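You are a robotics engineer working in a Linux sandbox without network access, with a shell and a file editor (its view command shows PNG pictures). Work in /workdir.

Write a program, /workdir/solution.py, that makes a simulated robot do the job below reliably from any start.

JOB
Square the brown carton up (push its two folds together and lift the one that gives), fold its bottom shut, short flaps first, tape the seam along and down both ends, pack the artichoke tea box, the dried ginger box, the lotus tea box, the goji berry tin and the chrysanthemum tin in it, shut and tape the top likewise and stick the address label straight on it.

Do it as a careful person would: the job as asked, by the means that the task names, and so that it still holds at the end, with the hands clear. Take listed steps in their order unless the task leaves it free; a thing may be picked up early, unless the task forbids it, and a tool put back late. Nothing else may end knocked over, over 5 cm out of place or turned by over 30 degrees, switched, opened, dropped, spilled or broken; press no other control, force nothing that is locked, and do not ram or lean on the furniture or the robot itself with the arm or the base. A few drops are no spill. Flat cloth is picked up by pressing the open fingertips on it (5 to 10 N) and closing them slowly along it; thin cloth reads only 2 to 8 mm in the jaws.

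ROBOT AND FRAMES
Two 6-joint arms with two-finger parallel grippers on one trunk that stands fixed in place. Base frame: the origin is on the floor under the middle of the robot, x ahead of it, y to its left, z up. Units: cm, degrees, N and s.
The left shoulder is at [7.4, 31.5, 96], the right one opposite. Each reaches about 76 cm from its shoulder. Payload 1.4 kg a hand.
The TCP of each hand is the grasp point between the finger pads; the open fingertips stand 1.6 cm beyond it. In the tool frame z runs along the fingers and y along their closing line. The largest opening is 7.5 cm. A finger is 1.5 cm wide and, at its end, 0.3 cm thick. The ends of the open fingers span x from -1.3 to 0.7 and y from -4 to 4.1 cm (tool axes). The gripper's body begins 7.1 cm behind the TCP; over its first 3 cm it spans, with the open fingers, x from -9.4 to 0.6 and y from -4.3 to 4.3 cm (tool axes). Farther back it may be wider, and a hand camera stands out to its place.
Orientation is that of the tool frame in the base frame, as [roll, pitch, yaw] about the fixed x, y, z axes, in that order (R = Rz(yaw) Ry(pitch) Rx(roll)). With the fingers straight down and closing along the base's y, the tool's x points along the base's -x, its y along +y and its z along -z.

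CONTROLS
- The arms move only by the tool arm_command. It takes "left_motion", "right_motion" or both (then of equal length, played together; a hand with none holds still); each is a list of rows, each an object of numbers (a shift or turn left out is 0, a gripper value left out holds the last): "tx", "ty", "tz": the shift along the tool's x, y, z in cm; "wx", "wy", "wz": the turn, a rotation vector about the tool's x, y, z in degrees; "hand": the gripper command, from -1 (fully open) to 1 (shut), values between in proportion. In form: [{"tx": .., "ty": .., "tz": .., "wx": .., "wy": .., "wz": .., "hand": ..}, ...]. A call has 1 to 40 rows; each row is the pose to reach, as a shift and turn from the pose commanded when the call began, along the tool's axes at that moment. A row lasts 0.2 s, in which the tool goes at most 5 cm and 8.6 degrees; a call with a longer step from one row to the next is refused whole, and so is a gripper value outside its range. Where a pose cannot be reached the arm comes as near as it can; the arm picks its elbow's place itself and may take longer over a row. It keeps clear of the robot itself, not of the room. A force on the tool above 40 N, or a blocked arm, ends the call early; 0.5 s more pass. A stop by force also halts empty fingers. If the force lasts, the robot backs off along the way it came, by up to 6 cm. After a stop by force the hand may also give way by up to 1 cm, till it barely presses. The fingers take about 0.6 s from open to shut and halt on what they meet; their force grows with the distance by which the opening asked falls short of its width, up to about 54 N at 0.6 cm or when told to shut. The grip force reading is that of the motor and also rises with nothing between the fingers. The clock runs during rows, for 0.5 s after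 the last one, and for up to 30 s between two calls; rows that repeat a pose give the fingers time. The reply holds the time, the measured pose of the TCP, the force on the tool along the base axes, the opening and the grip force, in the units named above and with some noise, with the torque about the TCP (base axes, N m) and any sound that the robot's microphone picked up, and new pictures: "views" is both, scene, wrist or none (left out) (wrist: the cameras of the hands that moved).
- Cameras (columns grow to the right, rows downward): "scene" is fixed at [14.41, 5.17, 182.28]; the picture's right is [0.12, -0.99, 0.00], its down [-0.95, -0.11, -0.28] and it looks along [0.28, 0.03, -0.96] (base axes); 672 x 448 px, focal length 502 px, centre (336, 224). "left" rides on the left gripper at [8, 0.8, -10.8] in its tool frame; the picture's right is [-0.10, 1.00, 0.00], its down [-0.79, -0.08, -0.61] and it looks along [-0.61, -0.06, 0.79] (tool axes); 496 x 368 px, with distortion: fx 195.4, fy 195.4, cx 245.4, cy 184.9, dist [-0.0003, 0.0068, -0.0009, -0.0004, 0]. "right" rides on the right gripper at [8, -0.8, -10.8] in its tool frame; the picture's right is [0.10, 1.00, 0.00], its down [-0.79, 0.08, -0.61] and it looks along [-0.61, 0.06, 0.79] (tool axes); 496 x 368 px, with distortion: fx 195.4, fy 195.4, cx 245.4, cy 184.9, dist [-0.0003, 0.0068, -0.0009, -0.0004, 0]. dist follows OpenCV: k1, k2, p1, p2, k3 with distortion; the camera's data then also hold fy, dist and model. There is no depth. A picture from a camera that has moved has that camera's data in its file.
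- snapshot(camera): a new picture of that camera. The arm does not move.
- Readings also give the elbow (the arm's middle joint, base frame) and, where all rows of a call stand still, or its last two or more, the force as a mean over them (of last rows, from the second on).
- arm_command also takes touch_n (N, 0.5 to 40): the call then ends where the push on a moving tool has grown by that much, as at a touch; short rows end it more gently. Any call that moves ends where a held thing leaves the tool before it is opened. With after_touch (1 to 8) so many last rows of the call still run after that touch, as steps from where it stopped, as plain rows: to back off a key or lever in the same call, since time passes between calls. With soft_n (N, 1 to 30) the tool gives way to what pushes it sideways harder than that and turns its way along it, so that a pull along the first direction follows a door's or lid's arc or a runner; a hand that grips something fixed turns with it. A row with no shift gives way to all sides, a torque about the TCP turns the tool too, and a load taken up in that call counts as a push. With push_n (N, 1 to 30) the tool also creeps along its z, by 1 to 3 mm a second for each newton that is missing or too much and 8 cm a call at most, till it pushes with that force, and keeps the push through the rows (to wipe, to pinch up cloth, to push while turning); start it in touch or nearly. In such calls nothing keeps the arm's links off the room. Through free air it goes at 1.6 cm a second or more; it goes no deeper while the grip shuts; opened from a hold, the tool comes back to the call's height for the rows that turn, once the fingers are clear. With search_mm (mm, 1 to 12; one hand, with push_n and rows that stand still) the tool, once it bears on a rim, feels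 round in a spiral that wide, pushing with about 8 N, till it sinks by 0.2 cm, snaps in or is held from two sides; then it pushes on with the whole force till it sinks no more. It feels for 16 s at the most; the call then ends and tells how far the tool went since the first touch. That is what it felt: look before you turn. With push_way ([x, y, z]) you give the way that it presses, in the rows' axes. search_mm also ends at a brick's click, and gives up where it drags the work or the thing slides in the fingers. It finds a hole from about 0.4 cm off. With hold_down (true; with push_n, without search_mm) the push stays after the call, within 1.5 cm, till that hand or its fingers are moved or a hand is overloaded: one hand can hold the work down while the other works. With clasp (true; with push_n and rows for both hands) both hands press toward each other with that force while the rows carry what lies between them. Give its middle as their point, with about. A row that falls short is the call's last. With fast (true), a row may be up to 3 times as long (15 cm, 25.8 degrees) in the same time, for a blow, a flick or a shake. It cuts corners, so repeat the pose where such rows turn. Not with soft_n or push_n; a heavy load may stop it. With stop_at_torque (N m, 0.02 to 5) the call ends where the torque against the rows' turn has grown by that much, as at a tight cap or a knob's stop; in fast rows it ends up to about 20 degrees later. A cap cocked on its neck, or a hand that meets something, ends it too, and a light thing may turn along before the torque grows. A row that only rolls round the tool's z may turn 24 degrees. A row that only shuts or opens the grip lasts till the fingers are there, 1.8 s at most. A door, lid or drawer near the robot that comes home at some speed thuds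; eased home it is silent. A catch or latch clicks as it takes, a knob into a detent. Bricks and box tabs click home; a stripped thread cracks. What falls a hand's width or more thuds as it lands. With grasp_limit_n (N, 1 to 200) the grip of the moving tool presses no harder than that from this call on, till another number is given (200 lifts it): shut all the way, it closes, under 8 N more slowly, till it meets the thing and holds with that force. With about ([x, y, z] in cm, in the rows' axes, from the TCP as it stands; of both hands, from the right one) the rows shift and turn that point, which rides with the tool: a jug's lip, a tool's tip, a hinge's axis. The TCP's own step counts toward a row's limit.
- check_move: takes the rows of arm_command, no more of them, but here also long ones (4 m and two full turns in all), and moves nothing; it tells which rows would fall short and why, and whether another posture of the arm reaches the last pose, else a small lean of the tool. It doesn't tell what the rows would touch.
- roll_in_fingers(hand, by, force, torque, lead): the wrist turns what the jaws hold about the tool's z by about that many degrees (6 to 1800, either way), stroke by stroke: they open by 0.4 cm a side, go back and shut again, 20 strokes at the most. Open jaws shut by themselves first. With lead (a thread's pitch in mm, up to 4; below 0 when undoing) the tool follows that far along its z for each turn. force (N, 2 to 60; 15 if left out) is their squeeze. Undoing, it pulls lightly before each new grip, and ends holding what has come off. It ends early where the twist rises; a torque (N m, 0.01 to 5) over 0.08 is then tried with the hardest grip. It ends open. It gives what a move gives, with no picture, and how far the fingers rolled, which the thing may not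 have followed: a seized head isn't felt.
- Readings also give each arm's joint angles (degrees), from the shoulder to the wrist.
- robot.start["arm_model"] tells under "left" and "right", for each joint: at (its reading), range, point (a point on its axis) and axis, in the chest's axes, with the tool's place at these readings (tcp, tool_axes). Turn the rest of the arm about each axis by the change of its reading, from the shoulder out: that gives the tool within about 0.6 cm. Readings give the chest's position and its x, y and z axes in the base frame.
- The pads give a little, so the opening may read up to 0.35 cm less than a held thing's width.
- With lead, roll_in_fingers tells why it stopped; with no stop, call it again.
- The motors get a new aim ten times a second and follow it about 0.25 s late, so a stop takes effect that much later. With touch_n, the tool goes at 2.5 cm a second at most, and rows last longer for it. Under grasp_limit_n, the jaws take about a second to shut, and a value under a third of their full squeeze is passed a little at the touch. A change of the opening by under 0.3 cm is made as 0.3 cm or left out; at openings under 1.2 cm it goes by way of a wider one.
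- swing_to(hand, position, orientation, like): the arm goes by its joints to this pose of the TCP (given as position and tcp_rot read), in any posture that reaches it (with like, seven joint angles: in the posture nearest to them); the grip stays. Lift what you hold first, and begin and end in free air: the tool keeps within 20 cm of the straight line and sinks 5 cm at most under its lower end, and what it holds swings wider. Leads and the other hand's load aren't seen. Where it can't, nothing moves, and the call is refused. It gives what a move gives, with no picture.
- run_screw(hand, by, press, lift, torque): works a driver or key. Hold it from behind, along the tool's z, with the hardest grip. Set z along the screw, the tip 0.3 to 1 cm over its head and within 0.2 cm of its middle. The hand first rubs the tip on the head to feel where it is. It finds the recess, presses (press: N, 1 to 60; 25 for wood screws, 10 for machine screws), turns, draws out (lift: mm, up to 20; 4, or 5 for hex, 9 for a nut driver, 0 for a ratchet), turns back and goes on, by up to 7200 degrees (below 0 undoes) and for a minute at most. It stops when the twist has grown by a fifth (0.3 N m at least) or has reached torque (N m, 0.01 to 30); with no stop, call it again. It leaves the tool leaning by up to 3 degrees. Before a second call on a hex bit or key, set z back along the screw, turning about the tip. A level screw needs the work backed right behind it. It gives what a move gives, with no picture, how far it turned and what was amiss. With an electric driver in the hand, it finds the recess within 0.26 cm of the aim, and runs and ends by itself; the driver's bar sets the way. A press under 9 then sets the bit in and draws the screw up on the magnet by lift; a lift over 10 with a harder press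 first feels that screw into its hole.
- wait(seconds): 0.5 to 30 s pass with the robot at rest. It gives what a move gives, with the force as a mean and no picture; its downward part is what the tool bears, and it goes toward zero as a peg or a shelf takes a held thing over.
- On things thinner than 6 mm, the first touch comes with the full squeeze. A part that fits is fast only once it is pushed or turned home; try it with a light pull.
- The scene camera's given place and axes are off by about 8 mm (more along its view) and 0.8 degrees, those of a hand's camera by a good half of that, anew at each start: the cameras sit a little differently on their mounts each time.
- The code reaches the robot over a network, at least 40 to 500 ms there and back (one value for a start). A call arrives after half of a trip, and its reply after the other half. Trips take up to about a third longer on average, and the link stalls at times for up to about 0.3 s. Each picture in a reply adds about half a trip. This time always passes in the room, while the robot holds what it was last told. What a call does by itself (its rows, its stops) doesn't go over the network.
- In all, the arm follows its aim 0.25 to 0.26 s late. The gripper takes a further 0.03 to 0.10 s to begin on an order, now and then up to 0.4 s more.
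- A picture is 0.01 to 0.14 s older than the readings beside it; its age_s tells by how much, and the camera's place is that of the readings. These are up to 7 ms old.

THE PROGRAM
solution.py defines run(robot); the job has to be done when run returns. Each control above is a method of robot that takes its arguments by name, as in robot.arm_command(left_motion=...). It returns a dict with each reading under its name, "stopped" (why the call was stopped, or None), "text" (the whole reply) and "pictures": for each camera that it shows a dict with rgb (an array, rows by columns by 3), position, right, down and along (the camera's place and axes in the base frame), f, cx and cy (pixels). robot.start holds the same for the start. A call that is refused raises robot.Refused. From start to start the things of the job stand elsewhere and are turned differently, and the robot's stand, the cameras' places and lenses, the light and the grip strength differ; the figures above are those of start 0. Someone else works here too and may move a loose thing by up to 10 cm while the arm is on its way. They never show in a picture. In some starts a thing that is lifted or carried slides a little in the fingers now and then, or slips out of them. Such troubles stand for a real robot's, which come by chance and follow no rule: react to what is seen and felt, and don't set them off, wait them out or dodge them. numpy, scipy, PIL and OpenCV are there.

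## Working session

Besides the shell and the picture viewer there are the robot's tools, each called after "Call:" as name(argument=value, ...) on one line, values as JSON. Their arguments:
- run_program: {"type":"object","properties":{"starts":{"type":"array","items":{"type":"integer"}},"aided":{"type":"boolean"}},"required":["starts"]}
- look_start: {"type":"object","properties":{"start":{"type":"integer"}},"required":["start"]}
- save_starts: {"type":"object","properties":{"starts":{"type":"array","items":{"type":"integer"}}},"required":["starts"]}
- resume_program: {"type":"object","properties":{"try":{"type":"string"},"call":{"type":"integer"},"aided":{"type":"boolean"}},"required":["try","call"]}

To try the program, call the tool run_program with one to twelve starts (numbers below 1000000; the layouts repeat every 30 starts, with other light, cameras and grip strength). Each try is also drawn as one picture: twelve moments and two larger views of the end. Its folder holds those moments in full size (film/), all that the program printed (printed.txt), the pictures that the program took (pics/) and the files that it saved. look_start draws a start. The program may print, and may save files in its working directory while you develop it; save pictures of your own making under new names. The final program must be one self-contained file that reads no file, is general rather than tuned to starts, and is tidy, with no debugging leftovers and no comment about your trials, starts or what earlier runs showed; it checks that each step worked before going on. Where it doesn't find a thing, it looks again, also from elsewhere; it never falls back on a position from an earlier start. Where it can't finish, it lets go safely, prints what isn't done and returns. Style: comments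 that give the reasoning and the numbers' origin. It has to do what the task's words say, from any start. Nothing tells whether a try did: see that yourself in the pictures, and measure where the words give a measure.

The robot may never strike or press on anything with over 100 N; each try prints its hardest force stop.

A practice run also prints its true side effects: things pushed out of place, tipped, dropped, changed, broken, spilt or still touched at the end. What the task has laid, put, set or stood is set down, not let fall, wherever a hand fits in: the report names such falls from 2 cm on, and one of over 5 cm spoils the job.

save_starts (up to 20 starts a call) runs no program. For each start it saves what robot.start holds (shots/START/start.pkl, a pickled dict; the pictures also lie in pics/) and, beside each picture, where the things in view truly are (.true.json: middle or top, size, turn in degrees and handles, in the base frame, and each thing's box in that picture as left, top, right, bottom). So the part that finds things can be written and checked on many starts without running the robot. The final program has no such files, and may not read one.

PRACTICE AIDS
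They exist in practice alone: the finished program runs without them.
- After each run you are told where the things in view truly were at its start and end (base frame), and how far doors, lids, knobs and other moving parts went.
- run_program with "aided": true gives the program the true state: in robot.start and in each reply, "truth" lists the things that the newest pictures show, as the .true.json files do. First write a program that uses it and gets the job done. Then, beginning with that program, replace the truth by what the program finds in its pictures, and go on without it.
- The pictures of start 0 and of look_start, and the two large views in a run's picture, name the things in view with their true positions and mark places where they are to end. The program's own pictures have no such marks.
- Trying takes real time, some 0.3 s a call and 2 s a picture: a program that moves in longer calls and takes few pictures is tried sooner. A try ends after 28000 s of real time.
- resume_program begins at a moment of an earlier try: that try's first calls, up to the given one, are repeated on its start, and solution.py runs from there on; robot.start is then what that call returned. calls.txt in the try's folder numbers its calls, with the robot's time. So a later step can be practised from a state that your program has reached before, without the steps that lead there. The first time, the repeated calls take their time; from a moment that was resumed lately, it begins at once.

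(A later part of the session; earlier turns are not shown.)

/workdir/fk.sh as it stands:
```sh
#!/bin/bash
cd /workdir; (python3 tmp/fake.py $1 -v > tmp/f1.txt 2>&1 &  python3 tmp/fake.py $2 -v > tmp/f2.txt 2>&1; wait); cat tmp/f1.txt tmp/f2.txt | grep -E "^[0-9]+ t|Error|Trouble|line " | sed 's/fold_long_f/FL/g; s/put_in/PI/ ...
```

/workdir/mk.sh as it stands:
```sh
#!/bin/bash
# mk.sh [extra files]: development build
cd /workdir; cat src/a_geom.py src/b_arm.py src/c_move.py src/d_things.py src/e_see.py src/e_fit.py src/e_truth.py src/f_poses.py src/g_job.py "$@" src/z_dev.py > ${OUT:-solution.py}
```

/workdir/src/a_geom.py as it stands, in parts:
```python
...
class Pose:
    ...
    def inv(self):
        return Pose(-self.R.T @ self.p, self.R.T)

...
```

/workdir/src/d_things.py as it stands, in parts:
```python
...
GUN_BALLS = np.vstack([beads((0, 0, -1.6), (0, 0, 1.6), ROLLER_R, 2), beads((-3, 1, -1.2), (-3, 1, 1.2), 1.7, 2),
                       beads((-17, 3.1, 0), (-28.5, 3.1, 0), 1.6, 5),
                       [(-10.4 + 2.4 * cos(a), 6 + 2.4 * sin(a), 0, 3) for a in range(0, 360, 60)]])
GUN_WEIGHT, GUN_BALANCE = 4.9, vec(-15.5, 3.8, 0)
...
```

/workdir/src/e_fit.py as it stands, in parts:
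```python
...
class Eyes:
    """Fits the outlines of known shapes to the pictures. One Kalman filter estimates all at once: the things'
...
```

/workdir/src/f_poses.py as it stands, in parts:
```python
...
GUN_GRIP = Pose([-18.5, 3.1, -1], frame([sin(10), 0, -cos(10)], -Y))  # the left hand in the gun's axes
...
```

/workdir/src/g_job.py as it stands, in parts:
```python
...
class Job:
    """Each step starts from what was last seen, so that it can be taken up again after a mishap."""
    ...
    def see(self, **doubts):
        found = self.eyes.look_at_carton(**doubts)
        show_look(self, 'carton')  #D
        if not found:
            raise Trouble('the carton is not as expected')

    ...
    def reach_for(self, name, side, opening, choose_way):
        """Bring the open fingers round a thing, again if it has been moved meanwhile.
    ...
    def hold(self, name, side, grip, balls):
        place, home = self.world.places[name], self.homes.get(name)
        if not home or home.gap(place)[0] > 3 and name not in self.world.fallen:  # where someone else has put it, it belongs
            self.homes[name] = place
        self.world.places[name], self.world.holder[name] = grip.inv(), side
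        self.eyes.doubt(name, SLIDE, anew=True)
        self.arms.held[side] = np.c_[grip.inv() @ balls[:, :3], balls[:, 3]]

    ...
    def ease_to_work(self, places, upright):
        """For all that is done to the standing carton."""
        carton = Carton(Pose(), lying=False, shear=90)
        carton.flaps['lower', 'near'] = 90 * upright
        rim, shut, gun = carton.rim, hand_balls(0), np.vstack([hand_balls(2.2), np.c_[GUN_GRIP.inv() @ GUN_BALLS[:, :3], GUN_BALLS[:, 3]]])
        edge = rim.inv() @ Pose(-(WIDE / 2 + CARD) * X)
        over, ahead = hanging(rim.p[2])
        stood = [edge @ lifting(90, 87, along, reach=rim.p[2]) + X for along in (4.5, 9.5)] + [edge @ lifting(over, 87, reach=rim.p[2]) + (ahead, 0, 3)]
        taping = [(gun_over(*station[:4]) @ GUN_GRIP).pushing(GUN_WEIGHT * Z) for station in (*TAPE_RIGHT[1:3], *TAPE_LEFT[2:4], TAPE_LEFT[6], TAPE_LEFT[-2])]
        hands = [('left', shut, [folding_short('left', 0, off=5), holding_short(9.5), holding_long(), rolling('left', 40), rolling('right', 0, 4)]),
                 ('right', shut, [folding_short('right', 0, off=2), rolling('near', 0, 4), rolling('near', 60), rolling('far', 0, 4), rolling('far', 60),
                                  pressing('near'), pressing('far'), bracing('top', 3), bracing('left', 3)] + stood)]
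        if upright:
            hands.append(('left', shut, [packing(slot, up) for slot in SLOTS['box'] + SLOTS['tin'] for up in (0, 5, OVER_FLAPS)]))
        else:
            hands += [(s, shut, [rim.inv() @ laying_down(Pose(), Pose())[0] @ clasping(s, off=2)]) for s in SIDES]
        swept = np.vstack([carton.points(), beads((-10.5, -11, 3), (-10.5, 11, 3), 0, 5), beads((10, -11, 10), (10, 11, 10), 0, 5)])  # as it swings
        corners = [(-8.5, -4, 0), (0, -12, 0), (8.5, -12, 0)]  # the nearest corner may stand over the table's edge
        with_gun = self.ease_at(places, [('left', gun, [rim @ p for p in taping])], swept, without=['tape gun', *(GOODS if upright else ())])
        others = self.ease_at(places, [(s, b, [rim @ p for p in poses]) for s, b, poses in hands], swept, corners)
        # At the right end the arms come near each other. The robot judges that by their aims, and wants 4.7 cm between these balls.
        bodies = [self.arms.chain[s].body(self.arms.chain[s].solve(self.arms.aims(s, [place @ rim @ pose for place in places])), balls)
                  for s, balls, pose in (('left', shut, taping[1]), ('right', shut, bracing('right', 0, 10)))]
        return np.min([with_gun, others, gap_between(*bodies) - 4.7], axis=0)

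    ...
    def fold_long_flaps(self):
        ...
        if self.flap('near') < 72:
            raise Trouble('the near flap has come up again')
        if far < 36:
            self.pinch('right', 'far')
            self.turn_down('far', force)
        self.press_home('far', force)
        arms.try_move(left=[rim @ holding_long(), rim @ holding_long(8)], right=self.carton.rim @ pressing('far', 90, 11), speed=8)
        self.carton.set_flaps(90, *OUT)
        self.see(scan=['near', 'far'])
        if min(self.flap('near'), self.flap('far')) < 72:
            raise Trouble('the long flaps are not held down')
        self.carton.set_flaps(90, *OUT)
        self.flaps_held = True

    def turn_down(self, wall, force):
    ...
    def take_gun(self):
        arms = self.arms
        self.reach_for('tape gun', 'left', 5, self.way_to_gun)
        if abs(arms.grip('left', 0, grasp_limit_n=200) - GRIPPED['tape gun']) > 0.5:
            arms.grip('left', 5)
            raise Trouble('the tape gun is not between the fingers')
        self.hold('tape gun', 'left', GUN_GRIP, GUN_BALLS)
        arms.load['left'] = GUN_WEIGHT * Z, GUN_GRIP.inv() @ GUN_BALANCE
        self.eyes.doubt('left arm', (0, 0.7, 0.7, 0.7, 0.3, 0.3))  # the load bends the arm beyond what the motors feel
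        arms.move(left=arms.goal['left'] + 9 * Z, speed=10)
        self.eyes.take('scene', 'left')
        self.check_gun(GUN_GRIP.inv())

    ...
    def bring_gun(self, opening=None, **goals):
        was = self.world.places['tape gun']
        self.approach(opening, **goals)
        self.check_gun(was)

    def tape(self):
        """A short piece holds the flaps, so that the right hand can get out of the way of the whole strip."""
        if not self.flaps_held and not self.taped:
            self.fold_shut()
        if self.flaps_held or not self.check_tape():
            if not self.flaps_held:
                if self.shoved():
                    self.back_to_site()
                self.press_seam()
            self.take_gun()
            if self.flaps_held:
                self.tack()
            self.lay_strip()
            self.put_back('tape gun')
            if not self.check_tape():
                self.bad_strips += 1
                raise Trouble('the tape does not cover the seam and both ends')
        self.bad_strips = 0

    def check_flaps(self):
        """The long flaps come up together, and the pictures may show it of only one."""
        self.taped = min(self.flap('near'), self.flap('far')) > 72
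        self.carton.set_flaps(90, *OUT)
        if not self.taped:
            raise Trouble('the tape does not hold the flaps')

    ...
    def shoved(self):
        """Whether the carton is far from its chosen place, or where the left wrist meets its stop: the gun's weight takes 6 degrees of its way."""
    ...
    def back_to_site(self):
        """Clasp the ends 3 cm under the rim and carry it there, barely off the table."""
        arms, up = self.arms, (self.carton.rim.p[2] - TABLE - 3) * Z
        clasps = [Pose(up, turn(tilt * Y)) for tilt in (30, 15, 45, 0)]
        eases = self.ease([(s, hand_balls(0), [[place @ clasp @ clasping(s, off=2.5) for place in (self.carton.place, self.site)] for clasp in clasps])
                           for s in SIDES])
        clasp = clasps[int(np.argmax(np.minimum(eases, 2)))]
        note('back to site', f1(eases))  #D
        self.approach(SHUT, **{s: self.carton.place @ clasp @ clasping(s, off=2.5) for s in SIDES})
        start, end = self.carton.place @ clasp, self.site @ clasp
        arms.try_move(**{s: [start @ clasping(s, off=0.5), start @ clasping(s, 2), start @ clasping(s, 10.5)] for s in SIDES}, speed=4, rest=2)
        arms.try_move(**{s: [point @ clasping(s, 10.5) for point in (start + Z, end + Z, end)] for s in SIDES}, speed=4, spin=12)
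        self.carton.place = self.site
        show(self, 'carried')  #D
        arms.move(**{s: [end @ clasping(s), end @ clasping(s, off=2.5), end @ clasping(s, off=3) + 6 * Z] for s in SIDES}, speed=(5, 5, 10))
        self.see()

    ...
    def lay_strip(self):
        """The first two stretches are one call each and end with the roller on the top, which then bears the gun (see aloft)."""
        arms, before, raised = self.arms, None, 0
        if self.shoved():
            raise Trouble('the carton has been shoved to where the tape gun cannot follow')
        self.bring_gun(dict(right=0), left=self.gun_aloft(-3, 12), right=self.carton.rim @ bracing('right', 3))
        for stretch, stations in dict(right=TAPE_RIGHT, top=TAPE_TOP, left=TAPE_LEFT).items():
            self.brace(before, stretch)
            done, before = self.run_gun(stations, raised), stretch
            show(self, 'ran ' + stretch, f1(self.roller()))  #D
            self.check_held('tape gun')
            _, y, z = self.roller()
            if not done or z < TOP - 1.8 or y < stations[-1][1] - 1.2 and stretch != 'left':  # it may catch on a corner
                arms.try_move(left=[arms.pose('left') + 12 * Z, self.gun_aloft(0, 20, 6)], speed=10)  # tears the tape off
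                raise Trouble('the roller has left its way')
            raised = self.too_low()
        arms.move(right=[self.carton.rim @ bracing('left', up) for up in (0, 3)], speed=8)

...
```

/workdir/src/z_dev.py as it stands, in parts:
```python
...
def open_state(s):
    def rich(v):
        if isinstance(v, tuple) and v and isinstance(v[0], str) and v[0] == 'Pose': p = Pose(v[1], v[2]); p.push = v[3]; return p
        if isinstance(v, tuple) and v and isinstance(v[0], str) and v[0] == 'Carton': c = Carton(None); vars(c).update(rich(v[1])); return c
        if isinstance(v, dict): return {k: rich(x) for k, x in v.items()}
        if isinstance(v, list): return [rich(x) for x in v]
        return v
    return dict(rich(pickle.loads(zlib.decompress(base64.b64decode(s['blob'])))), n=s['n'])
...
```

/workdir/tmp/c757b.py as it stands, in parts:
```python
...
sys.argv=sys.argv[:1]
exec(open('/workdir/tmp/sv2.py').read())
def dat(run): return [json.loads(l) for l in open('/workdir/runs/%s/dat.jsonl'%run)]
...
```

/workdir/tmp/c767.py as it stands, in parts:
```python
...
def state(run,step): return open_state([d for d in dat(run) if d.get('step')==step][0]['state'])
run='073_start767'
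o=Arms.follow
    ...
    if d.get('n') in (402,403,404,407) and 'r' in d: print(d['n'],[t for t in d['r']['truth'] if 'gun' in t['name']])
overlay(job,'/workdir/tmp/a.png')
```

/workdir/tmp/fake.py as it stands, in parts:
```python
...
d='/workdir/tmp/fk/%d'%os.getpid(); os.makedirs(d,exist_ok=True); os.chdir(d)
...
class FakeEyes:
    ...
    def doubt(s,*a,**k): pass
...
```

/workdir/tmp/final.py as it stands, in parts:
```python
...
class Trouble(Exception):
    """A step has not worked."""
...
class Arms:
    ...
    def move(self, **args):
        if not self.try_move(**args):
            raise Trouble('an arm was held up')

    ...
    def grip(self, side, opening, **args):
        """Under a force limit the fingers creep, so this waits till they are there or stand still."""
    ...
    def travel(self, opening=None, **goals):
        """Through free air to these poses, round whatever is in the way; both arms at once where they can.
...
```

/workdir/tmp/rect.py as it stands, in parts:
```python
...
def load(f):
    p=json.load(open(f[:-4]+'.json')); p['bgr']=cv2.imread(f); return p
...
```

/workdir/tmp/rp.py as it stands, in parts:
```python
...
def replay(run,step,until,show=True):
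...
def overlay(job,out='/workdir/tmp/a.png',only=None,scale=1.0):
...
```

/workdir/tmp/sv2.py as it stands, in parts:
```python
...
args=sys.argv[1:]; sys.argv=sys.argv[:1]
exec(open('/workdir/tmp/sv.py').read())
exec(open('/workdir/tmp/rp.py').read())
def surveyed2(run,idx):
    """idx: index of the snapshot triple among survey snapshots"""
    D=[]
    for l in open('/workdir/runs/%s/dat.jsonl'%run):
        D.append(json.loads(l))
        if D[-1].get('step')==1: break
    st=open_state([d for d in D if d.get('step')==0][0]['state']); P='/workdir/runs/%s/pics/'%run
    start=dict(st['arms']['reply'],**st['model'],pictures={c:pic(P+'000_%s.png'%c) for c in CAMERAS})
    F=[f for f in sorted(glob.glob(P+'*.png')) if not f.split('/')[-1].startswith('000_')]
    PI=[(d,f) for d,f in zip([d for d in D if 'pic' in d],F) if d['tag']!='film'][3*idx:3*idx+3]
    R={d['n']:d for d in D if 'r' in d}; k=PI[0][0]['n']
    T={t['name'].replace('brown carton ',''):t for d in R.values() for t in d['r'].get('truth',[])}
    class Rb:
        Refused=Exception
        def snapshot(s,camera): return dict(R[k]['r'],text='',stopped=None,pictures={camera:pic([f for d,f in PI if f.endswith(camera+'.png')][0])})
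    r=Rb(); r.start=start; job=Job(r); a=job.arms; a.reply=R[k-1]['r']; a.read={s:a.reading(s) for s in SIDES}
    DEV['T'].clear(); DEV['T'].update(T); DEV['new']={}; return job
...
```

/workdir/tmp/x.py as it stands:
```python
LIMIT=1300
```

View /workdir/runs/074_start757/film.png

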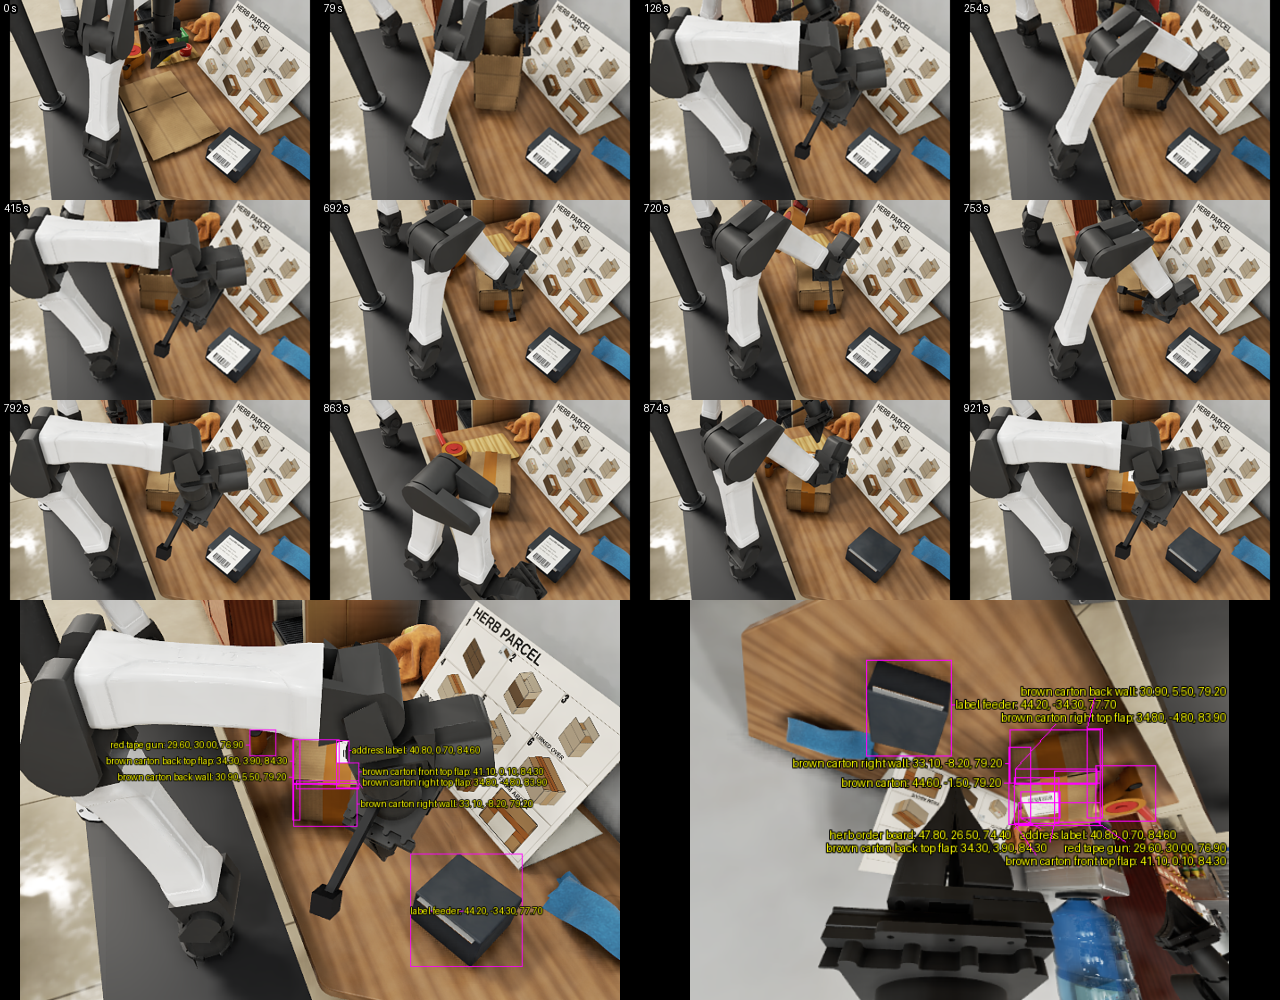

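```bash
cd /workdir; python3 - <<'E'
import sys
sys.path.insert(0,'/workdir/tmp'); from sub import *
sub('g_job.py','''        if self.shoved():
            raise Trouble('the carton has been shoved to where the tape gun cannot follow')
        self.bring_gun(dict(right=0)''','''        self.bring_gun(dict(right=0)''',
'''        self.see(scan=['near', 'far'])
        self.check_flaps()

''','''        self.see(scan=['near', 'far'])
        self.check_flaps()
        if self.shoved():
            raise Trouble('the carton has been shoved to where the tape gun cannot follow')

''',
'(start + Z, end + Z, end)','(start + 1.4 * Z, end + 1.4 * Z, end)')
E
./mk.sh tmp/x.py; cat > tmp/c767b.py <<'E'
import sys
sys.argv=sys.argv[:1]
exec(open('/workdir/tmp/sv2.py').read())
def dat(run): return [json.loads(l) for l in open('/workdir/runs/%s/dat.jsonl'%run)]
def state(run,step): return open_state([d for d in dat(run) if d.get('step')==step][0]['state'])
def approach(self,opening=None,scan=(),**goals):
    self.arms.travel(opening,**goals); self.see(scan=scan)
Job.approach=approach
cg=Job.check_gun; tk=Eyes.take
def take_gun(self):
    arms=self.arms; self.reach_for('tape gun','left',5,self.way_to_gun); arms.grip('left',0); self.hold('tape gun','left',GUN_GRIP,GUN_BALLS)
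    arms.load['left'] = GUN_WEIGHT * Z, GUN_GRIP.inv() @ GUN_BALANCE; self.eyes.doubt('left arm', (0, 0.7, 0.7, 0.7, 0.3, 0.3)); arms.move(left=arms.goal['left'] + 9 * Z, speed=10)
Job.take_gun=take_gun
job=replay('073_start767',13,409)
overlay(job,'/workdir/tmp/a.png',scale=.7)
E
python3 tmp/c767b.py 2>&1 | cut -c1-200; ./fk.sh 7:8 19:20 120
```

```text
grasp gun [0 0 0] ease 5.1, 5.3
397  see tape g q0.92/217  (28.4 12.6 76.9 -91.7) D(1.2 -0.5 0.0 -1.3)
398 round |l(0.0 0.2 0.2) w4.98 |r(-0.1 0.6 0.4) w3.19 D(1.0 -1.0 -1.3) t90  tape gun
400  see tape g q0.89/180  (28.4 12.6 76.9 -91.5) D(1.2 -0.5 0.0 -1.5)
407  see carton q0.70/198 2/3 (41.2 -2.8 -43.7) sh90 f[90,90,90,90] D(1.2 -1.1 -2.3) t90 
407  see tape g q0.67/138  slid(-1.2 0.1 2.9 -1.6 -24.9 0.7)
TROUBLE the tape gun has slid in the fingers

7 t790 E 0.2 0.7 0.8 1.0 1.4 0.8 1.0 G 4.2, 4.9 0.7 2.0 1.0 2.2 1.6 4.2, 4.9 2.6 approachT:r.24x84x5=0.2 PF:l.11x11x6=-0
19 t783 E 2.7 3.0 0.8 1.0 1.8 0.8 1.0 G 4.7, 6.2 0.8 1.7 1.1 2.0 1.7 4.7, 6.2 2.9 run_gun:arms=0.9 brace:arms=0.9 reach_
```

View /workdir/tmp/a.png

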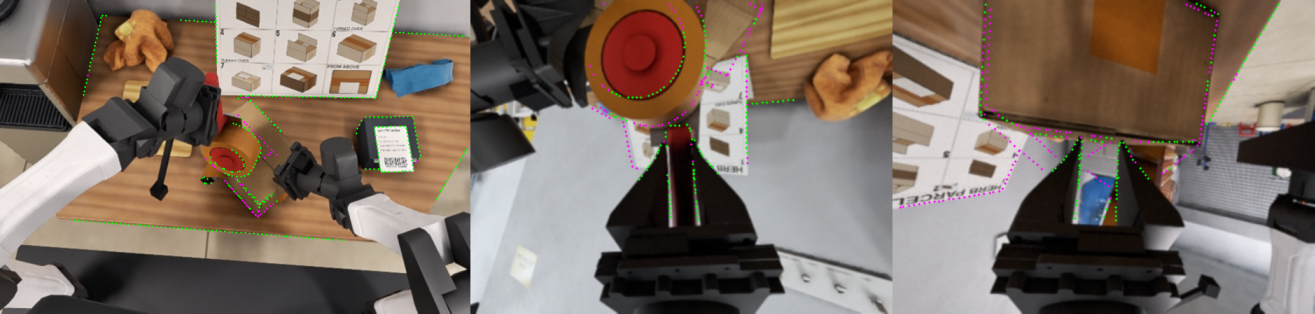

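Call:
run_program(starts=[787,817,782,786,797,793,801,784,799,774,775,789], aided=true)

```text
start 787: the program ran to its end; ended at 830 s after 513 calls; force stops 0; side effects: none; picture: runs/075_start787/film.png
truly, at the start (base frame, cm): brown carton middle [31.1, 0.5, 74.2], turned -84.0 degrees; artichoke tea box middle [55.0, 31.5, 76.8], turned -90.0 degrees; brown carton inside top [26.6, 0.0, 81.8], turned -84.0 degrees; dried ginger box middle [47.6, 31.5, 76.8], turned -90.0 degrees; lotus tea box middle [40.2, 31.5, 76.8], turned -90.0 degrees; goji berry tin middle [52.8, 20.7, 76.8], turned -90.0 degrees; chrysanthemum tin middle [42.8, 20.7, 76.8], turned -90.0 degrees; address label middle [41.8, -35.3, 81.5], turned -66.0 degrees; brown carton front bottom flap middle [22.2, -0.5, 74.2], turned to 0.0 degrees (shut 90.0, open 0.0); red tape gun middle [28.5, 29.1, 76.9], turned -89.0 degrees; brown carton left bottom flap middle [22.3, 3.1, 74.8], turned to 0.0 degrees (shut 90.0, open 0.0); brown carton left wall middle [30.7, 4.0, 74.8], turned to 2.0 degrees (shut 90.0, open 0.0); brown carton back bottom flap middle [23.8, -15.4, 75.1], turned to 0.0 degrees (shut 90.0, open 0.0); brown carton back wall middle [32.6, -14.4, 75.1], turned to 178.0 degrees (shut 90.0, open 0.0); brown carton front top flap middle [39.9, 1.4, 74.2], turned to 0.0 degrees (shut 90.0, open 0.0); brown carton left top flap middle [39.2, 4.9, 74.8], turned to 0.0 degrees (shut 90.0, open 0.0)
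truly, at the end (base frame, cm): brown carton middle [45.2, -2.5, 79.2], turned -114.0 degrees; address label middle [41.5, -0.1, 84.6], turned -24.0 degrees; red tape gun middle [29.0, 29.5, 76.9], turned -89.0 degrees; label feeder middle [44.2, -34.3, 77.7], turned -66.0 degrees; herb order board middle [47.8, 26.5, 74.4], turned -90.0 degrees; brown carton right wall middle [33.7, -9.2, 79.2], turned to 92.4 degrees (shut 90.0, open 0.0); brown carton left top flap middle [41.3, 7.8, 83.9], turned to 90.0 degrees (shut 90.0, open 0.0); brown carton right top flap middle [35.5, -5.8, 83.9], turned to 90.0 degrees (shut 90.0, open 0.0); brown carton left wall middle [43.0, 11.2, 79.2], turned to 92.4 degrees (shut 90.0, open 0.0); brown carton back top flap middle [35.0, 2.9, 84.3], turned to 90.2 degrees (shut 90.0, open 0.0); brown carton back wall middle [31.5, 4.5, 79.2], turned to 87.6 degrees (shut 90.0, open 0.0); brown carton front top flap middle [41.8, -0.9, 84.3], turned to 90.3 degrees (shut 90.0, open 0.0); water cooler cool paddle middle [54.4, 59.5, 80.1], turned to -0.0 degrees (shut 0.0, open 22.0)
truly, parts that move: brown carton front bottom flap turns from 90 (shut) to 0 (open) degrees: 0 at the start, -0.9 to 90.3 on the way, 90 at the end; brown carton left bottom flap turns from 90 (shut) to 0 (open) degrees: 0 at the start, 0 to 128.2 on the way, 89.7 at the end; brown carton left wall turns from 90 (shut) to 0 (open) degrees: 2 at the start, 2 to 94.2 on the way, 92.4 at the end; brown carton back bottom flap turns from 90 (shut) to 0 (open) degrees: 0 at the start, -21.1 to 90.3 on the way, 90 at the end; brown carton back wall turns from 90 (shut) to 0 (open) degrees: 178 at the start, 45 to 178 on the way, 87.6 at the end; brown carton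 front top flap turns from 90 (shut) to 0 (open) degrees: 0 at the start, -20.7 to 90.3 on the way, 90.3 at the end; brown carton left top flap turns from 90 (shut) to 0 (open) degrees: 0 at the start, -3.5 to 125.4 on the way, 90 at the end; brown carton back top flap turns from 90 (shut) to 0 (open) degrees: 0 at the start, -0.5 to 90.3 on the way, 90.2 at the end

start 817: the program ran to its end; ended at 982 s after 489 calls; force stops 0; side effects: none; picture: runs/075_start817/film.png
truly, at the start (base frame, cm): brown carton middle [31.1, 0.5, 74.2], turned -84.0 degrees; artichoke tea box middle [55.0, 31.5, 76.8], turned -90.0 degrees; brown carton inside top [26.6, 0.0, 81.8], turned -84.0 degrees; dried ginger box middle [47.6, 31.5, 76.8], turned -90.0 degrees; lotus tea box middle [40.2, 31.5, 76.8], turned -90.0 degrees; goji berry tin middle [52.8, 20.7, 76.8], turned -90.0 degrees; chrysanthemum tin middle [42.8, 20.7, 76.8], turned -90.0 degrees; address label middle [41.8, -35.3, 81.5], turned -66.0 degrees; brown carton front bottom flap middle [22.2, -0.5, 74.2], turned to 0.0 degrees (shut 90.0, open 0.0); brown carton left wall middle [30.7, 4.0, 74.8], turned to 2.0 degrees (shut 90.0, open 0.0); brown carton left bottom flap middle [22.3, 3.1, 74.8], turned to 0.0 degrees (shut 90.0, open 0.0); brown carton back wall middle [32.6, -14.4, 75.1], turned to 178.0 degrees (shut 90.0, open 0.0); brown carton back bottom flap middle [23.8, -15.4, 75.1], turned to 0.0 degrees (shut 90.0, open 0.0); brown carton front top flap middle [39.9, 1.4, 74.2], turned to 0.0 degrees (shut 90.0, open 0.0); brown carton left top flap middle [39.2, 4.9, 74.8], turned to 0.0 degrees (shut 90.0, open 0.0); brown carton back top flap middle [41.5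, -13.5, 75.1], turned to 0.0 degrees (shut 90.0, open 0.0)
truly, at the end (base frame, cm): brown carton middle [45.7, -1.1, 79.2], turned -118.0 degrees; address label middle [42.1, 1.0, 84.5], turned -29.0 degrees; red tape gun middle [29.3, 30.0, 76.9], turned -90.0 degrees; label feeder middle [44.2, -34.3, 77.7], turned -67.0 degrees; herb order board middle [47.8, 26.5, 74.4], turned -90.0 degrees; brown carton left top flap middle [42.3, 8.8, 83.9], turned to 90.0 degrees (shut 90.0, open 0.0); brown carton left wall middle [44.1, 12.2, 79.2], turned to 89.0 degrees (shut 90.0, open 0.0); brown carton right wall middle [33.6, -7.5, 79.2], turned to 89.0 degrees (shut 90.0, open 0.0); brown carton back top flap middle [35.4, 4.1, 84.3], turned to 90.2 degrees (shut 90.0, open 0.0); brown carton right top flap middle [35.3, -4.1, 83.9], turned to 90.0 degrees (shut 90.0, open 0.0); brown carton back wall middle [32.0, 5.8, 79.2], turned to 91.0 degrees (shut 90.0, open 0.0); water cooler cool paddle middle [54.4, 59.5, 80.1], turned to -0.0 degrees (shut 0.0, open 22.0); brown carton front top flap middle [42.3, 0.7, 84.3], turned to 90.3 degrees (shut 90.0, open 0.0)
truly, parts that move: brown carton front bottom flap turns from 90 (shut) to 0 (open) degrees: 0 at the start, -0.4 to 90.3 on the way, 90 at the end; brown carton left wall turns from 90 (shut) to 0 (open) degrees: 2 at the start, 2 to 93.9 on the way, 89 at the end; brown carton left bottom flap turns from 90 (shut) to 0 (open) degrees: 0 at the start, 0 to 130.3 on the way, 89.7 at the end; brown carton back wall turns from 90 (shut) to 0 (open) degrees: 178 at the start, 45 to 178 on the way, 91 at the end; brown carton back bottom flap turns from 90 (shut) to 0 (open) degrees: 0 at the start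, -19.8 to 90.3 on the way, 90 at the end; brown carton front top flap turns from 90 (shut) to 0 (open) degrees: 0 at the start, -16.5 to 90.3 on the way, 90.3 at the end; brown carton left top flap turns from 90 (shut) to 0 (open) degrees: 0 at the start, -3.5 to 129.8 on the way, 90 at the end; brown carton back top flap turns from 90 (shut) to 0 (open) degrees: 0 at the start, -0.4 to 90.3 on the way, 90.2 at the end

start 782: the program ran to its end; ended at 823 s after 465 calls; force stops 0; side effects: none; picture: runs/075_start782/film.png
truly, at the start (base frame, cm): brown carton middle [41.8, 1.0, 74.2], turned -90.0 degrees; artichoke tea box middle [49.6, 37.0, 76.8], turned -5.0 degrees; brown carton inside top [37.3, 1.0, 81.8], turned -90.0 degrees; dried ginger box middle [49.0, 29.6, 76.8], turned -5.0 degrees; lotus tea box middle [48.4, 22.2, 76.8], turned -5.0 degrees; goji berry tin middle [60.2, 33.9, 76.8], turned -5.0 degrees; chrysanthemum tin middle [59.4, 23.9, 76.8], turned -5.0 degrees; address label middle [52.7, -31.5, 81.5], turned -90.0 degrees; brown carton right bottom flap middle [33.3, -17.5, 74.4], turned to -0.0 degrees (shut 90.0, open 0.0); label feeder middle [55.3, -31.5, 77.7], turned -90.0 degrees; red tape gun middle [34.3, 29.0, 76.9], turned -90.0 degrees; brown carton right wall middle [41.8, -17.5, 74.4], turned to 2.0 degrees (shut 90.0, open 0.0); brown carton back bottom flap middle [32.9, -14.0, 75.1], turned to 0.0 degrees (shut 90.0, open 0.0); brown carton back wall middle [41.8, -14.0, 75.1], turned to 178.0 degrees (shut 90.0, open 0.0); brown carton back top flap middle [50.7, -14.0, 75.1], turned to 0.0 degrees (shut 90.0, open 0.0); water cooler cool paddle middle [59.4, 59.5, 80.1], turned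 to -0.0 degrees (shut 0.0, open 22.0)
truly, at the end (base frame, cm): brown carton middle [46.5, -2.9, 79.2], turned -120.0 degrees; address label middle [42.6, -0.1, 84.5], turned -31.0 degrees; red tape gun middle [35.6, 29.4, 76.9], turned -89.0 degrees; brown carton left top flap middle [43.5, 7.7, 83.9], turned to 90.0 degrees (shut 90.0, open 0.0); brown carton left wall middle [45.5, 10.9, 79.2], turned to 92.4 degrees (shut 90.0, open 0.0); brown carton back top flap middle [36.8, 3.4, 84.3], turned to 90.2 degrees (shut 90.0, open 0.0); herb order board middle [54.0, 29.4, 74.4], turned -5.0 degrees; brown carton back wall middle [33.5, 5.3, 79.2], turned to 87.6 degrees (shut 90.0, open 0.0); brown carton right wall middle [34.4, -8.4, 79.2], turned to 92.4 degrees (shut 90.0, open 0.0); brown carton right top flap middle [36.4, -5.2, 83.9], turned to 90.0 degrees (shut 90.0, open 0.0); label feeder middle [55.3, -31.6, 77.7], turned -90.0 degrees; brown carton front top flap middle [43.1, -1.0, 84.3], turned to 90.3 degrees (shut 90.0, open 0.0); water cooler cool paddle middle [59.4, 59.5, 80.1], turned to -0.0 degrees (shut 0.0, open 22.0)
truly, parts that move: brown carton right bottom flap turns from 90 (shut) to 0 (open) degrees: -0 at the start, -0 to 133.3 on the way, 89.7 at the end; brown carton right wall turns from 90 (shut) to 0 (open) degrees: 2 at the start, 2 to 135 on the way, 92.4 at the end; brown carton back bottom flap turns from 90 (shut) to 0 (open) degrees: 0 at the start, -21.2 to 90.3 on the way, 90 at the end; brown carton back wall turns from 90 (shut) to 0 (open) degrees: 178 at the start, 45 to 178 on the way, 87.6 at the end; brown carton back top flap turns from 90 (shut) to 0 (open) degrees: 0 at the start, -1.7 to 90.3 on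 the way, 90.2 at the end; water cooler cool paddle turns from 0 (shut) to 22 (open) degrees: -0 at the start, -0 to -0 on the way, -0 at the end; brown carton left bottom flap turns from 90 (shut) to 0 (open) degrees: 0 at the start, 0 to 128.3 on the way, 89.7 at the end; brown carton left wall turns from 90 (shut) to 0 (open) degrees: 2 at the start, 2 to 115.1 on the way, 92.4 at the end

start 786: the program ran to its end; ended at 853 s after 455 calls; force stops 1, the hardest at 40 N; side effects: none; picture: runs/075_start786/film.png
truly, at the start (base frame, cm): brown carton middle [35.6, 7.3, 74.2], turned -83.0 degrees; artichoke tea box middle [55.0, 41.5, 76.8], turned -90.0 degrees; brown carton inside top [31.1, 6.8, 81.8], turned -83.0 degrees; dried ginger box middle [47.6, 41.5, 76.8], turned -90.0 degrees; lotus tea box middle [40.2, 41.5, 76.8], turned -90.0 degrees; goji berry tin middle [52.8, 30.7, 76.8], turned -90.0 degrees; chrysanthemum tin middle [42.8, 30.7, 76.8], turned -90.0 degrees; address label middle [45.5, -26.2, 81.5], turned -78.0 degrees; label feeder middle [48.1, -25.6, 77.7], turned -78.0 degrees; red tape gun middle [28.6, 40.5, 76.9], turned -91.0 degrees; brown carton right bottom flap middle [29.3, -12.1, 74.4], turned to -0.0 degrees (shut 90.0, open 0.0); brown carton right wall middle [37.7, -11.1, 74.4], turned to 2.0 degrees (shut 90.0, open 0.0); brown carton back bottom flap middle [28.5, -8.6, 75.1], turned to 0.0 degrees (shut 90.0, open 0.0); brown carton back wall middle [37.3, -7.6, 75.1], turned to 178.0 degrees (shut 90.0, open 0.0); brown carton back top flap middle [46.2, -6.5, 75.1], turned to 0.0 degrees (shut 90.0, open 0.0); blue napkin middle [65.1, -32.8, 75.8], its own corners [[69.8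, -32.8, 74.1], [69.7, -40.5, 76.3], [58.4, -26.6, 74.1], [67.3, -23.6, 74.1]], 19% lying open
truly, at the end (base frame, cm): brown carton middle [45.4, 5.9, 79.2], turned -114.0 degrees; address label middle [41.3, 8.2, 84.5], turned -23.0 degrees; red tape gun middle [29.2, 40.0, 76.9], turned -91.0 degrees; brown carton left top flap middle [41.4, 16.1, 83.9], turned to 90.0 degrees (shut 90.0, open 0.0); brown carton back top flap middle [35.1, 11.1, 84.3], turned to 90.2 degrees (shut 90.0, open 0.0); brown carton left wall middle [43.0, 19.5, 79.2], turned to 92.4 degrees (shut 90.0, open 0.0); brown carton back wall middle [31.6, 12.7, 79.2], turned to 87.6 degrees (shut 90.0, open 0.0); herb order board middle [47.8, 36.5, 74.4], turned -90.0 degrees; label feeder middle [48.1, -25.6, 77.7], turned -77.0 degrees; brown carton front top flap middle [41.9, 7.4, 84.3], turned to 90.3 degrees (shut 90.0, open 0.0); brown carton right top flap middle [35.7, 2.5, 83.9], turned to 90.0 degrees (shut 90.0, open 0.0); brown carton right wall middle [34.0, -0.9, 79.2], turned to 92.4 degrees (shut 90.0, open 0.0)
truly, parts that move: brown carton right bottom flap turns from 90 (shut) to 0 (open) degrees: -0 at the start, -0.8 to 132.4 on the way, 89.7 at the end; brown carton right wall turns from 90 (shut) to 0 (open) degrees: 2 at the start, 2 to 135 on the way, 92.4 at the end; brown carton back bottom flap turns from 90 (shut) to 0 (open) degrees: 0 at the start, -19.9 to 90.3 on the way, 90 at the end; brown carton back wall turns from 90 (shut) to 0 (open) degrees: 178 at the start, 45 to 178 on the way, 87.6 at the end; brown carton back top flap turns from 90 (shut) to 0 (open) degrees: 0 at the start, -0.4 to 90.3 on the way, 90.2 at the end; brown carton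 left wall turns from 90 (shut) to 0 (open) degrees: 2 at the start, 2 to 121.6 on the way, 92.4 at the end; brown carton left bottom flap turns from 90 (shut) to 0 (open) degrees: 0 at the start, 0 to 128 on the way, 89.7 at the end; brown carton left top flap turns from 90 (shut) to 0 (open) degrees: 0 at the start, -4.6 to 128.5 on the way, 90 at the end

start 797: the program ran to its end; ended at 794 s after 465 calls; force stops 0; side effects: none; picture: runs/075_start797/film.png
truly, at the start (base frame, cm): brown carton middle [41.7, -3.1, 74.2], turned -88.0 degrees; artichoke tea box middle [60.0, 26.5, 76.8], turned -90.0 degrees; brown carton inside top [37.3, -3.2, 81.8], turned -88.0 degrees; dried ginger box middle [52.6, 26.5, 76.8], turned -90.0 degrees; lotus tea box middle [45.2, 26.5, 76.8], turned -90.0 degrees; goji berry tin middle [57.8, 15.7, 76.8], turned -90.0 degrees; chrysanthemum tin middle [47.8, 15.7, 76.8], turned -90.0 degrees; address label middle [45.3, -36.8, 81.5], turned -85.0 degrees; red tape gun middle [34.3, 25.3, 76.9], turned -90.0 degrees; brown carton back bottom flap middle [33.5, -18.4, 75.1], turned to 0.0 degrees (shut 90.0, open 0.0); brown carton front bottom flap middle [32.9, -3.4, 74.2], turned to 0.0 degrees (shut 90.0, open 0.0); brown carton left bottom flap middle [33.1, 0.1, 74.8], turned to 0.0 degrees (shut 90.0, open 0.0); brown carton back wall middle [42.3, -18.0, 75.1], turned to 178.0 degrees (shut 90.0, open 0.0); brown carton left wall middle [41.6, 0.4, 74.8], turned to 2.0 degrees (shut 90.0, open 0.0); herb order board middle [52.8, 21.5, 74.4], turned -90.0 degrees; brown carton back top flap middle [51.2, -17.7, 75.1], turned to 0.0 degrees (shut 90.0, open 0.0)
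truly, at the end (base frame, cm): brown carton middle [46.1, -6.2, 79.2], turned -122.0 degrees; address label middle [42.1, -3.0, 84.5], turned -30.0 degrees; red tape gun middle [35.2, 25.7, 76.9], turned -89.0 degrees; label feeder middle [47.9, -36.6, 77.7], turned -85.0 degrees; brown carton right wall middle [33.8, -11.3, 79.2], turned to 92.4 degrees (shut 90.0, open 0.0); brown carton right top flap middle [36.0, -8.2, 83.9], turned to 90.0 degrees (shut 90.0, open 0.0); brown carton left top flap middle [43.6, 4.5, 83.9], turned to 90.0 degrees (shut 90.0, open 0.0); herb order board middle [52.8, 21.5, 74.4], turned -90.0 degrees; brown carton left wall middle [45.8, 7.6, 79.2], turned to 92.4 degrees (shut 90.0, open 0.0); brown carton back top flap middle [36.7, 0.5, 84.3], turned to 90.2 degrees (shut 90.0, open 0.0); brown carton front top flap middle [42.9, -4.2, 84.3], turned to 90.3 degrees (shut 90.0, open 0.0); brown carton back wall middle [33.5, 2.5, 79.2], turned to 87.6 degrees (shut 90.0, open 0.0); water cooler cool paddle middle [59.4, 54.5, 80.1], turned to -0.0 degrees (shut 0.0, open 22.0)
truly, parts that move: brown carton back bottom flap turns from 90 (shut) to 0 (open) degrees: 0 at the start, -20.5 to 90.3 on the way, 90 at the end; brown carton front bottom flap turns from 90 (shut) to 0 (open) degrees: 0 at the start, -0.4 to 90.3 on the way, 90 at the end; brown carton left bottom flap turns from 90 (shut) to 0 (open) degrees: 0 at the start, 0 to 133.7 on the way, 89.7 at the end; brown carton back wall turns from 90 (shut) to 0 (open) degrees: 178 at the start, 45 to 178 on the way, 87.6 at the end; brown carton left wall turns from 90 (shut) to 0 (open) degrees: 2 at the start, 2 to 135 on the way, 92.4 at the end; brown carton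 back top flap turns from 90 (shut) to 0 (open) degrees: 0 at the start, -0.7 to 90.3 on the way, 90.2 at the end; water cooler cool paddle turns from 0 (shut) to 22 (open) degrees: -0 at the start, -0 to -0 on the way, -0 at the end; brown carton right bottom flap turns from 90 (shut) to 0 (open) degrees: -0 at the start, -0 to 132.6 on the way, 89.8 at the end

start 793: the program ran to its end; ended at 936 s after 494 calls; force stops 0; side effects: none; picture: runs/075_start793/film.png
truly, at the start (base frame, cm): brown carton middle [31.6, 4.8, 74.2], turned -83.0 degrees; artichoke tea box middle [55.3, 35.0, 76.8], turned -91.0 degrees; brown carton inside top [27.2, 4.2, 81.8], turned -83.0 degrees; dried ginger box middle [47.9, 35.1, 76.8], turned -91.0 degrees; lotus tea box middle [40.5, 35.2, 76.8], turned -91.0 degrees; goji berry tin middle [52.9, 24.3, 76.8], turned -91.0 degrees; chrysanthemum tin middle [42.9, 24.4, 76.8], turned -91.0 degrees; address label middle [45.8, -30.6, 81.5], turned -83.0 degrees; brown carton back bottom flap middle [24.7, -11.2, 75.1], turned to 0.0 degrees (shut 90.0, open 0.0); brown carton front bottom flap middle [22.8, 3.7, 74.2], turned to 0.0 degrees (shut 90.0, open 0.0); brown carton back wall middle [33.5, -10.1, 75.1], turned to 178.0 degrees (shut 90.0, open 0.0); brown carton left bottom flap middle [22.7, 7.2, 74.8], turned to 0.0 degrees (shut 90.0, open 0.0); brown carton left wall middle [31.2, 8.3, 74.8], turned to 2.0 degrees (shut 90.0, open 0.0); brown carton back top flap middle [42.3, -8.9, 75.1], turned to 0.0 degrees (shut 90.0, open 0.0); brown carton front top flap middle [40.4, 5.9, 74.2], turned to 0.0 degrees (shut 90.0, open 0.0); brown carton left top flap middle [39.6, 9.4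, 74.8], turned to 0.0 degrees (shut 90.0, open 0.0)
truly, at the end (base frame, cm): brown carton middle [44.8, 1.5, 79.2], turned -116.0 degrees; address label middle [40.9, 3.8, 84.5], turned -25.0 degrees; red tape gun middle [29.7, 34.1, 76.9], turned -89.0 degrees; label feeder middle [48.4, -30.3, 77.7], turned -83.0 degrees; brown carton left top flap middle [41.2, 11.9, 83.9], turned to 90.0 degrees (shut 90.0, open 0.0); brown carton back top flap middle [34.8, 7.2, 84.3], turned to 90.3 degrees (shut 90.0, open 0.0); brown carton left wall middle [43.0, 15.2, 79.2], turned to 92.4 degrees (shut 90.0, open 0.0); herb order board middle [48.0, 30.1, 74.4], turned -91.0 degrees; brown carton back wall middle [31.4, 8.9, 79.2], turned to 87.6 degrees (shut 90.0, open 0.0); brown carton right wall middle [33.2, -4.8, 79.2], turned to 92.4 degrees (shut 90.0, open 0.0); brown carton right top flap middle [35.0, -1.5, 83.9], turned to 90.0 degrees (shut 90.0, open 0.0); brown carton front top flap middle [41.4, 3.2, 84.3], turned to 90.3 degrees (shut 90.0, open 0.0)
truly, parts that move: brown carton back bottom flap turns from 90 (shut) to 0 (open) degrees: 0 at the start, -20.7 to 90.3 on the way, 90 at the end; brown carton front bottom flap turns from 90 (shut) to 0 (open) degrees: 0 at the start, -0.4 to 90.3 on the way, 90 at the end; brown carton back wall turns from 90 (shut) to 0 (open) degrees: 178 at the start, 45 to 178 on the way, 87.6 at the end; brown carton left bottom flap turns from 90 (shut) to 0 (open) degrees: 0 at the start, 0 to 129.1 on the way, 89.7 at the end; brown carton left wall turns from 90 (shut) to 0 (open) degrees: 2 at the start, 2 to 112.2 on the way, 92.4 at the end; brown carton back top flap turns from 90 (shut) to 0 (open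) degrees: 0 at the start, -0.2 to 90.3 on the way, 90.3 at the end; brown carton front top flap turns from 90 (shut) to 0 (open) degrees: 0 at the start, -19.1 to 90.3 on the way, 90.3 at the end; brown carton left top flap turns from 90 (shut) to 0 (open) degrees: 0 at the start, -3.1 to 127.6 on the way, 90 at the end

start 801: the program ran to its end; ended at 827 s after 504 calls; force stops 0; side effects: none; picture: runs/075_start801/film.png
truly, at the start (base frame, cm): brown carton middle [36.4, 4.1, 74.2], turned -84.0 degrees; artichoke tea box middle [55.0, 36.5, 76.8], turned -90.0 degrees; brown carton inside top [32.0, 3.7, 81.8], turned -84.0 degrees; dried ginger box middle [47.6, 36.5, 76.8], turned -90.0 degrees; lotus tea box middle [40.2, 36.5, 76.8], turned -90.0 degrees; goji berry tin middle [52.8, 25.7, 76.8], turned -90.0 degrees; chrysanthemum tin middle [42.8, 25.7, 76.8], turned -90.0 degrees; address label middle [44.5, -27.7, 81.5], turned -93.0 degrees; red tape gun middle [29.3, 34.0, 76.9], turned -90.0 degrees; brown carton front bottom flap middle [27.6, 3.2, 74.2], turned to 0.0 degrees (shut 90.0, open 0.0); brown carton left bottom flap middle [27.6, 6.8, 74.8], turned to 0.0 degrees (shut 90.0, open 0.0); brown carton back bottom flap middle [29.1, -11.7, 75.1], turned to 0.0 degrees (shut 90.0, open 0.0); brown carton left wall middle [36.1, 7.6, 74.8], turned to 2.0 degrees (shut 90.0, open 0.0); brown carton back wall middle [37.9, -10.8, 75.1], turned to 178.0 degrees (shut 90.0, open 0.0); herb order board middle [47.8, 31.5, 74.4], turned -90.0 degrees; brown carton left top flap middle [44.5, 8.4, 74.8], turned to 0.0 degrees (shut 90.0, open 0.0)
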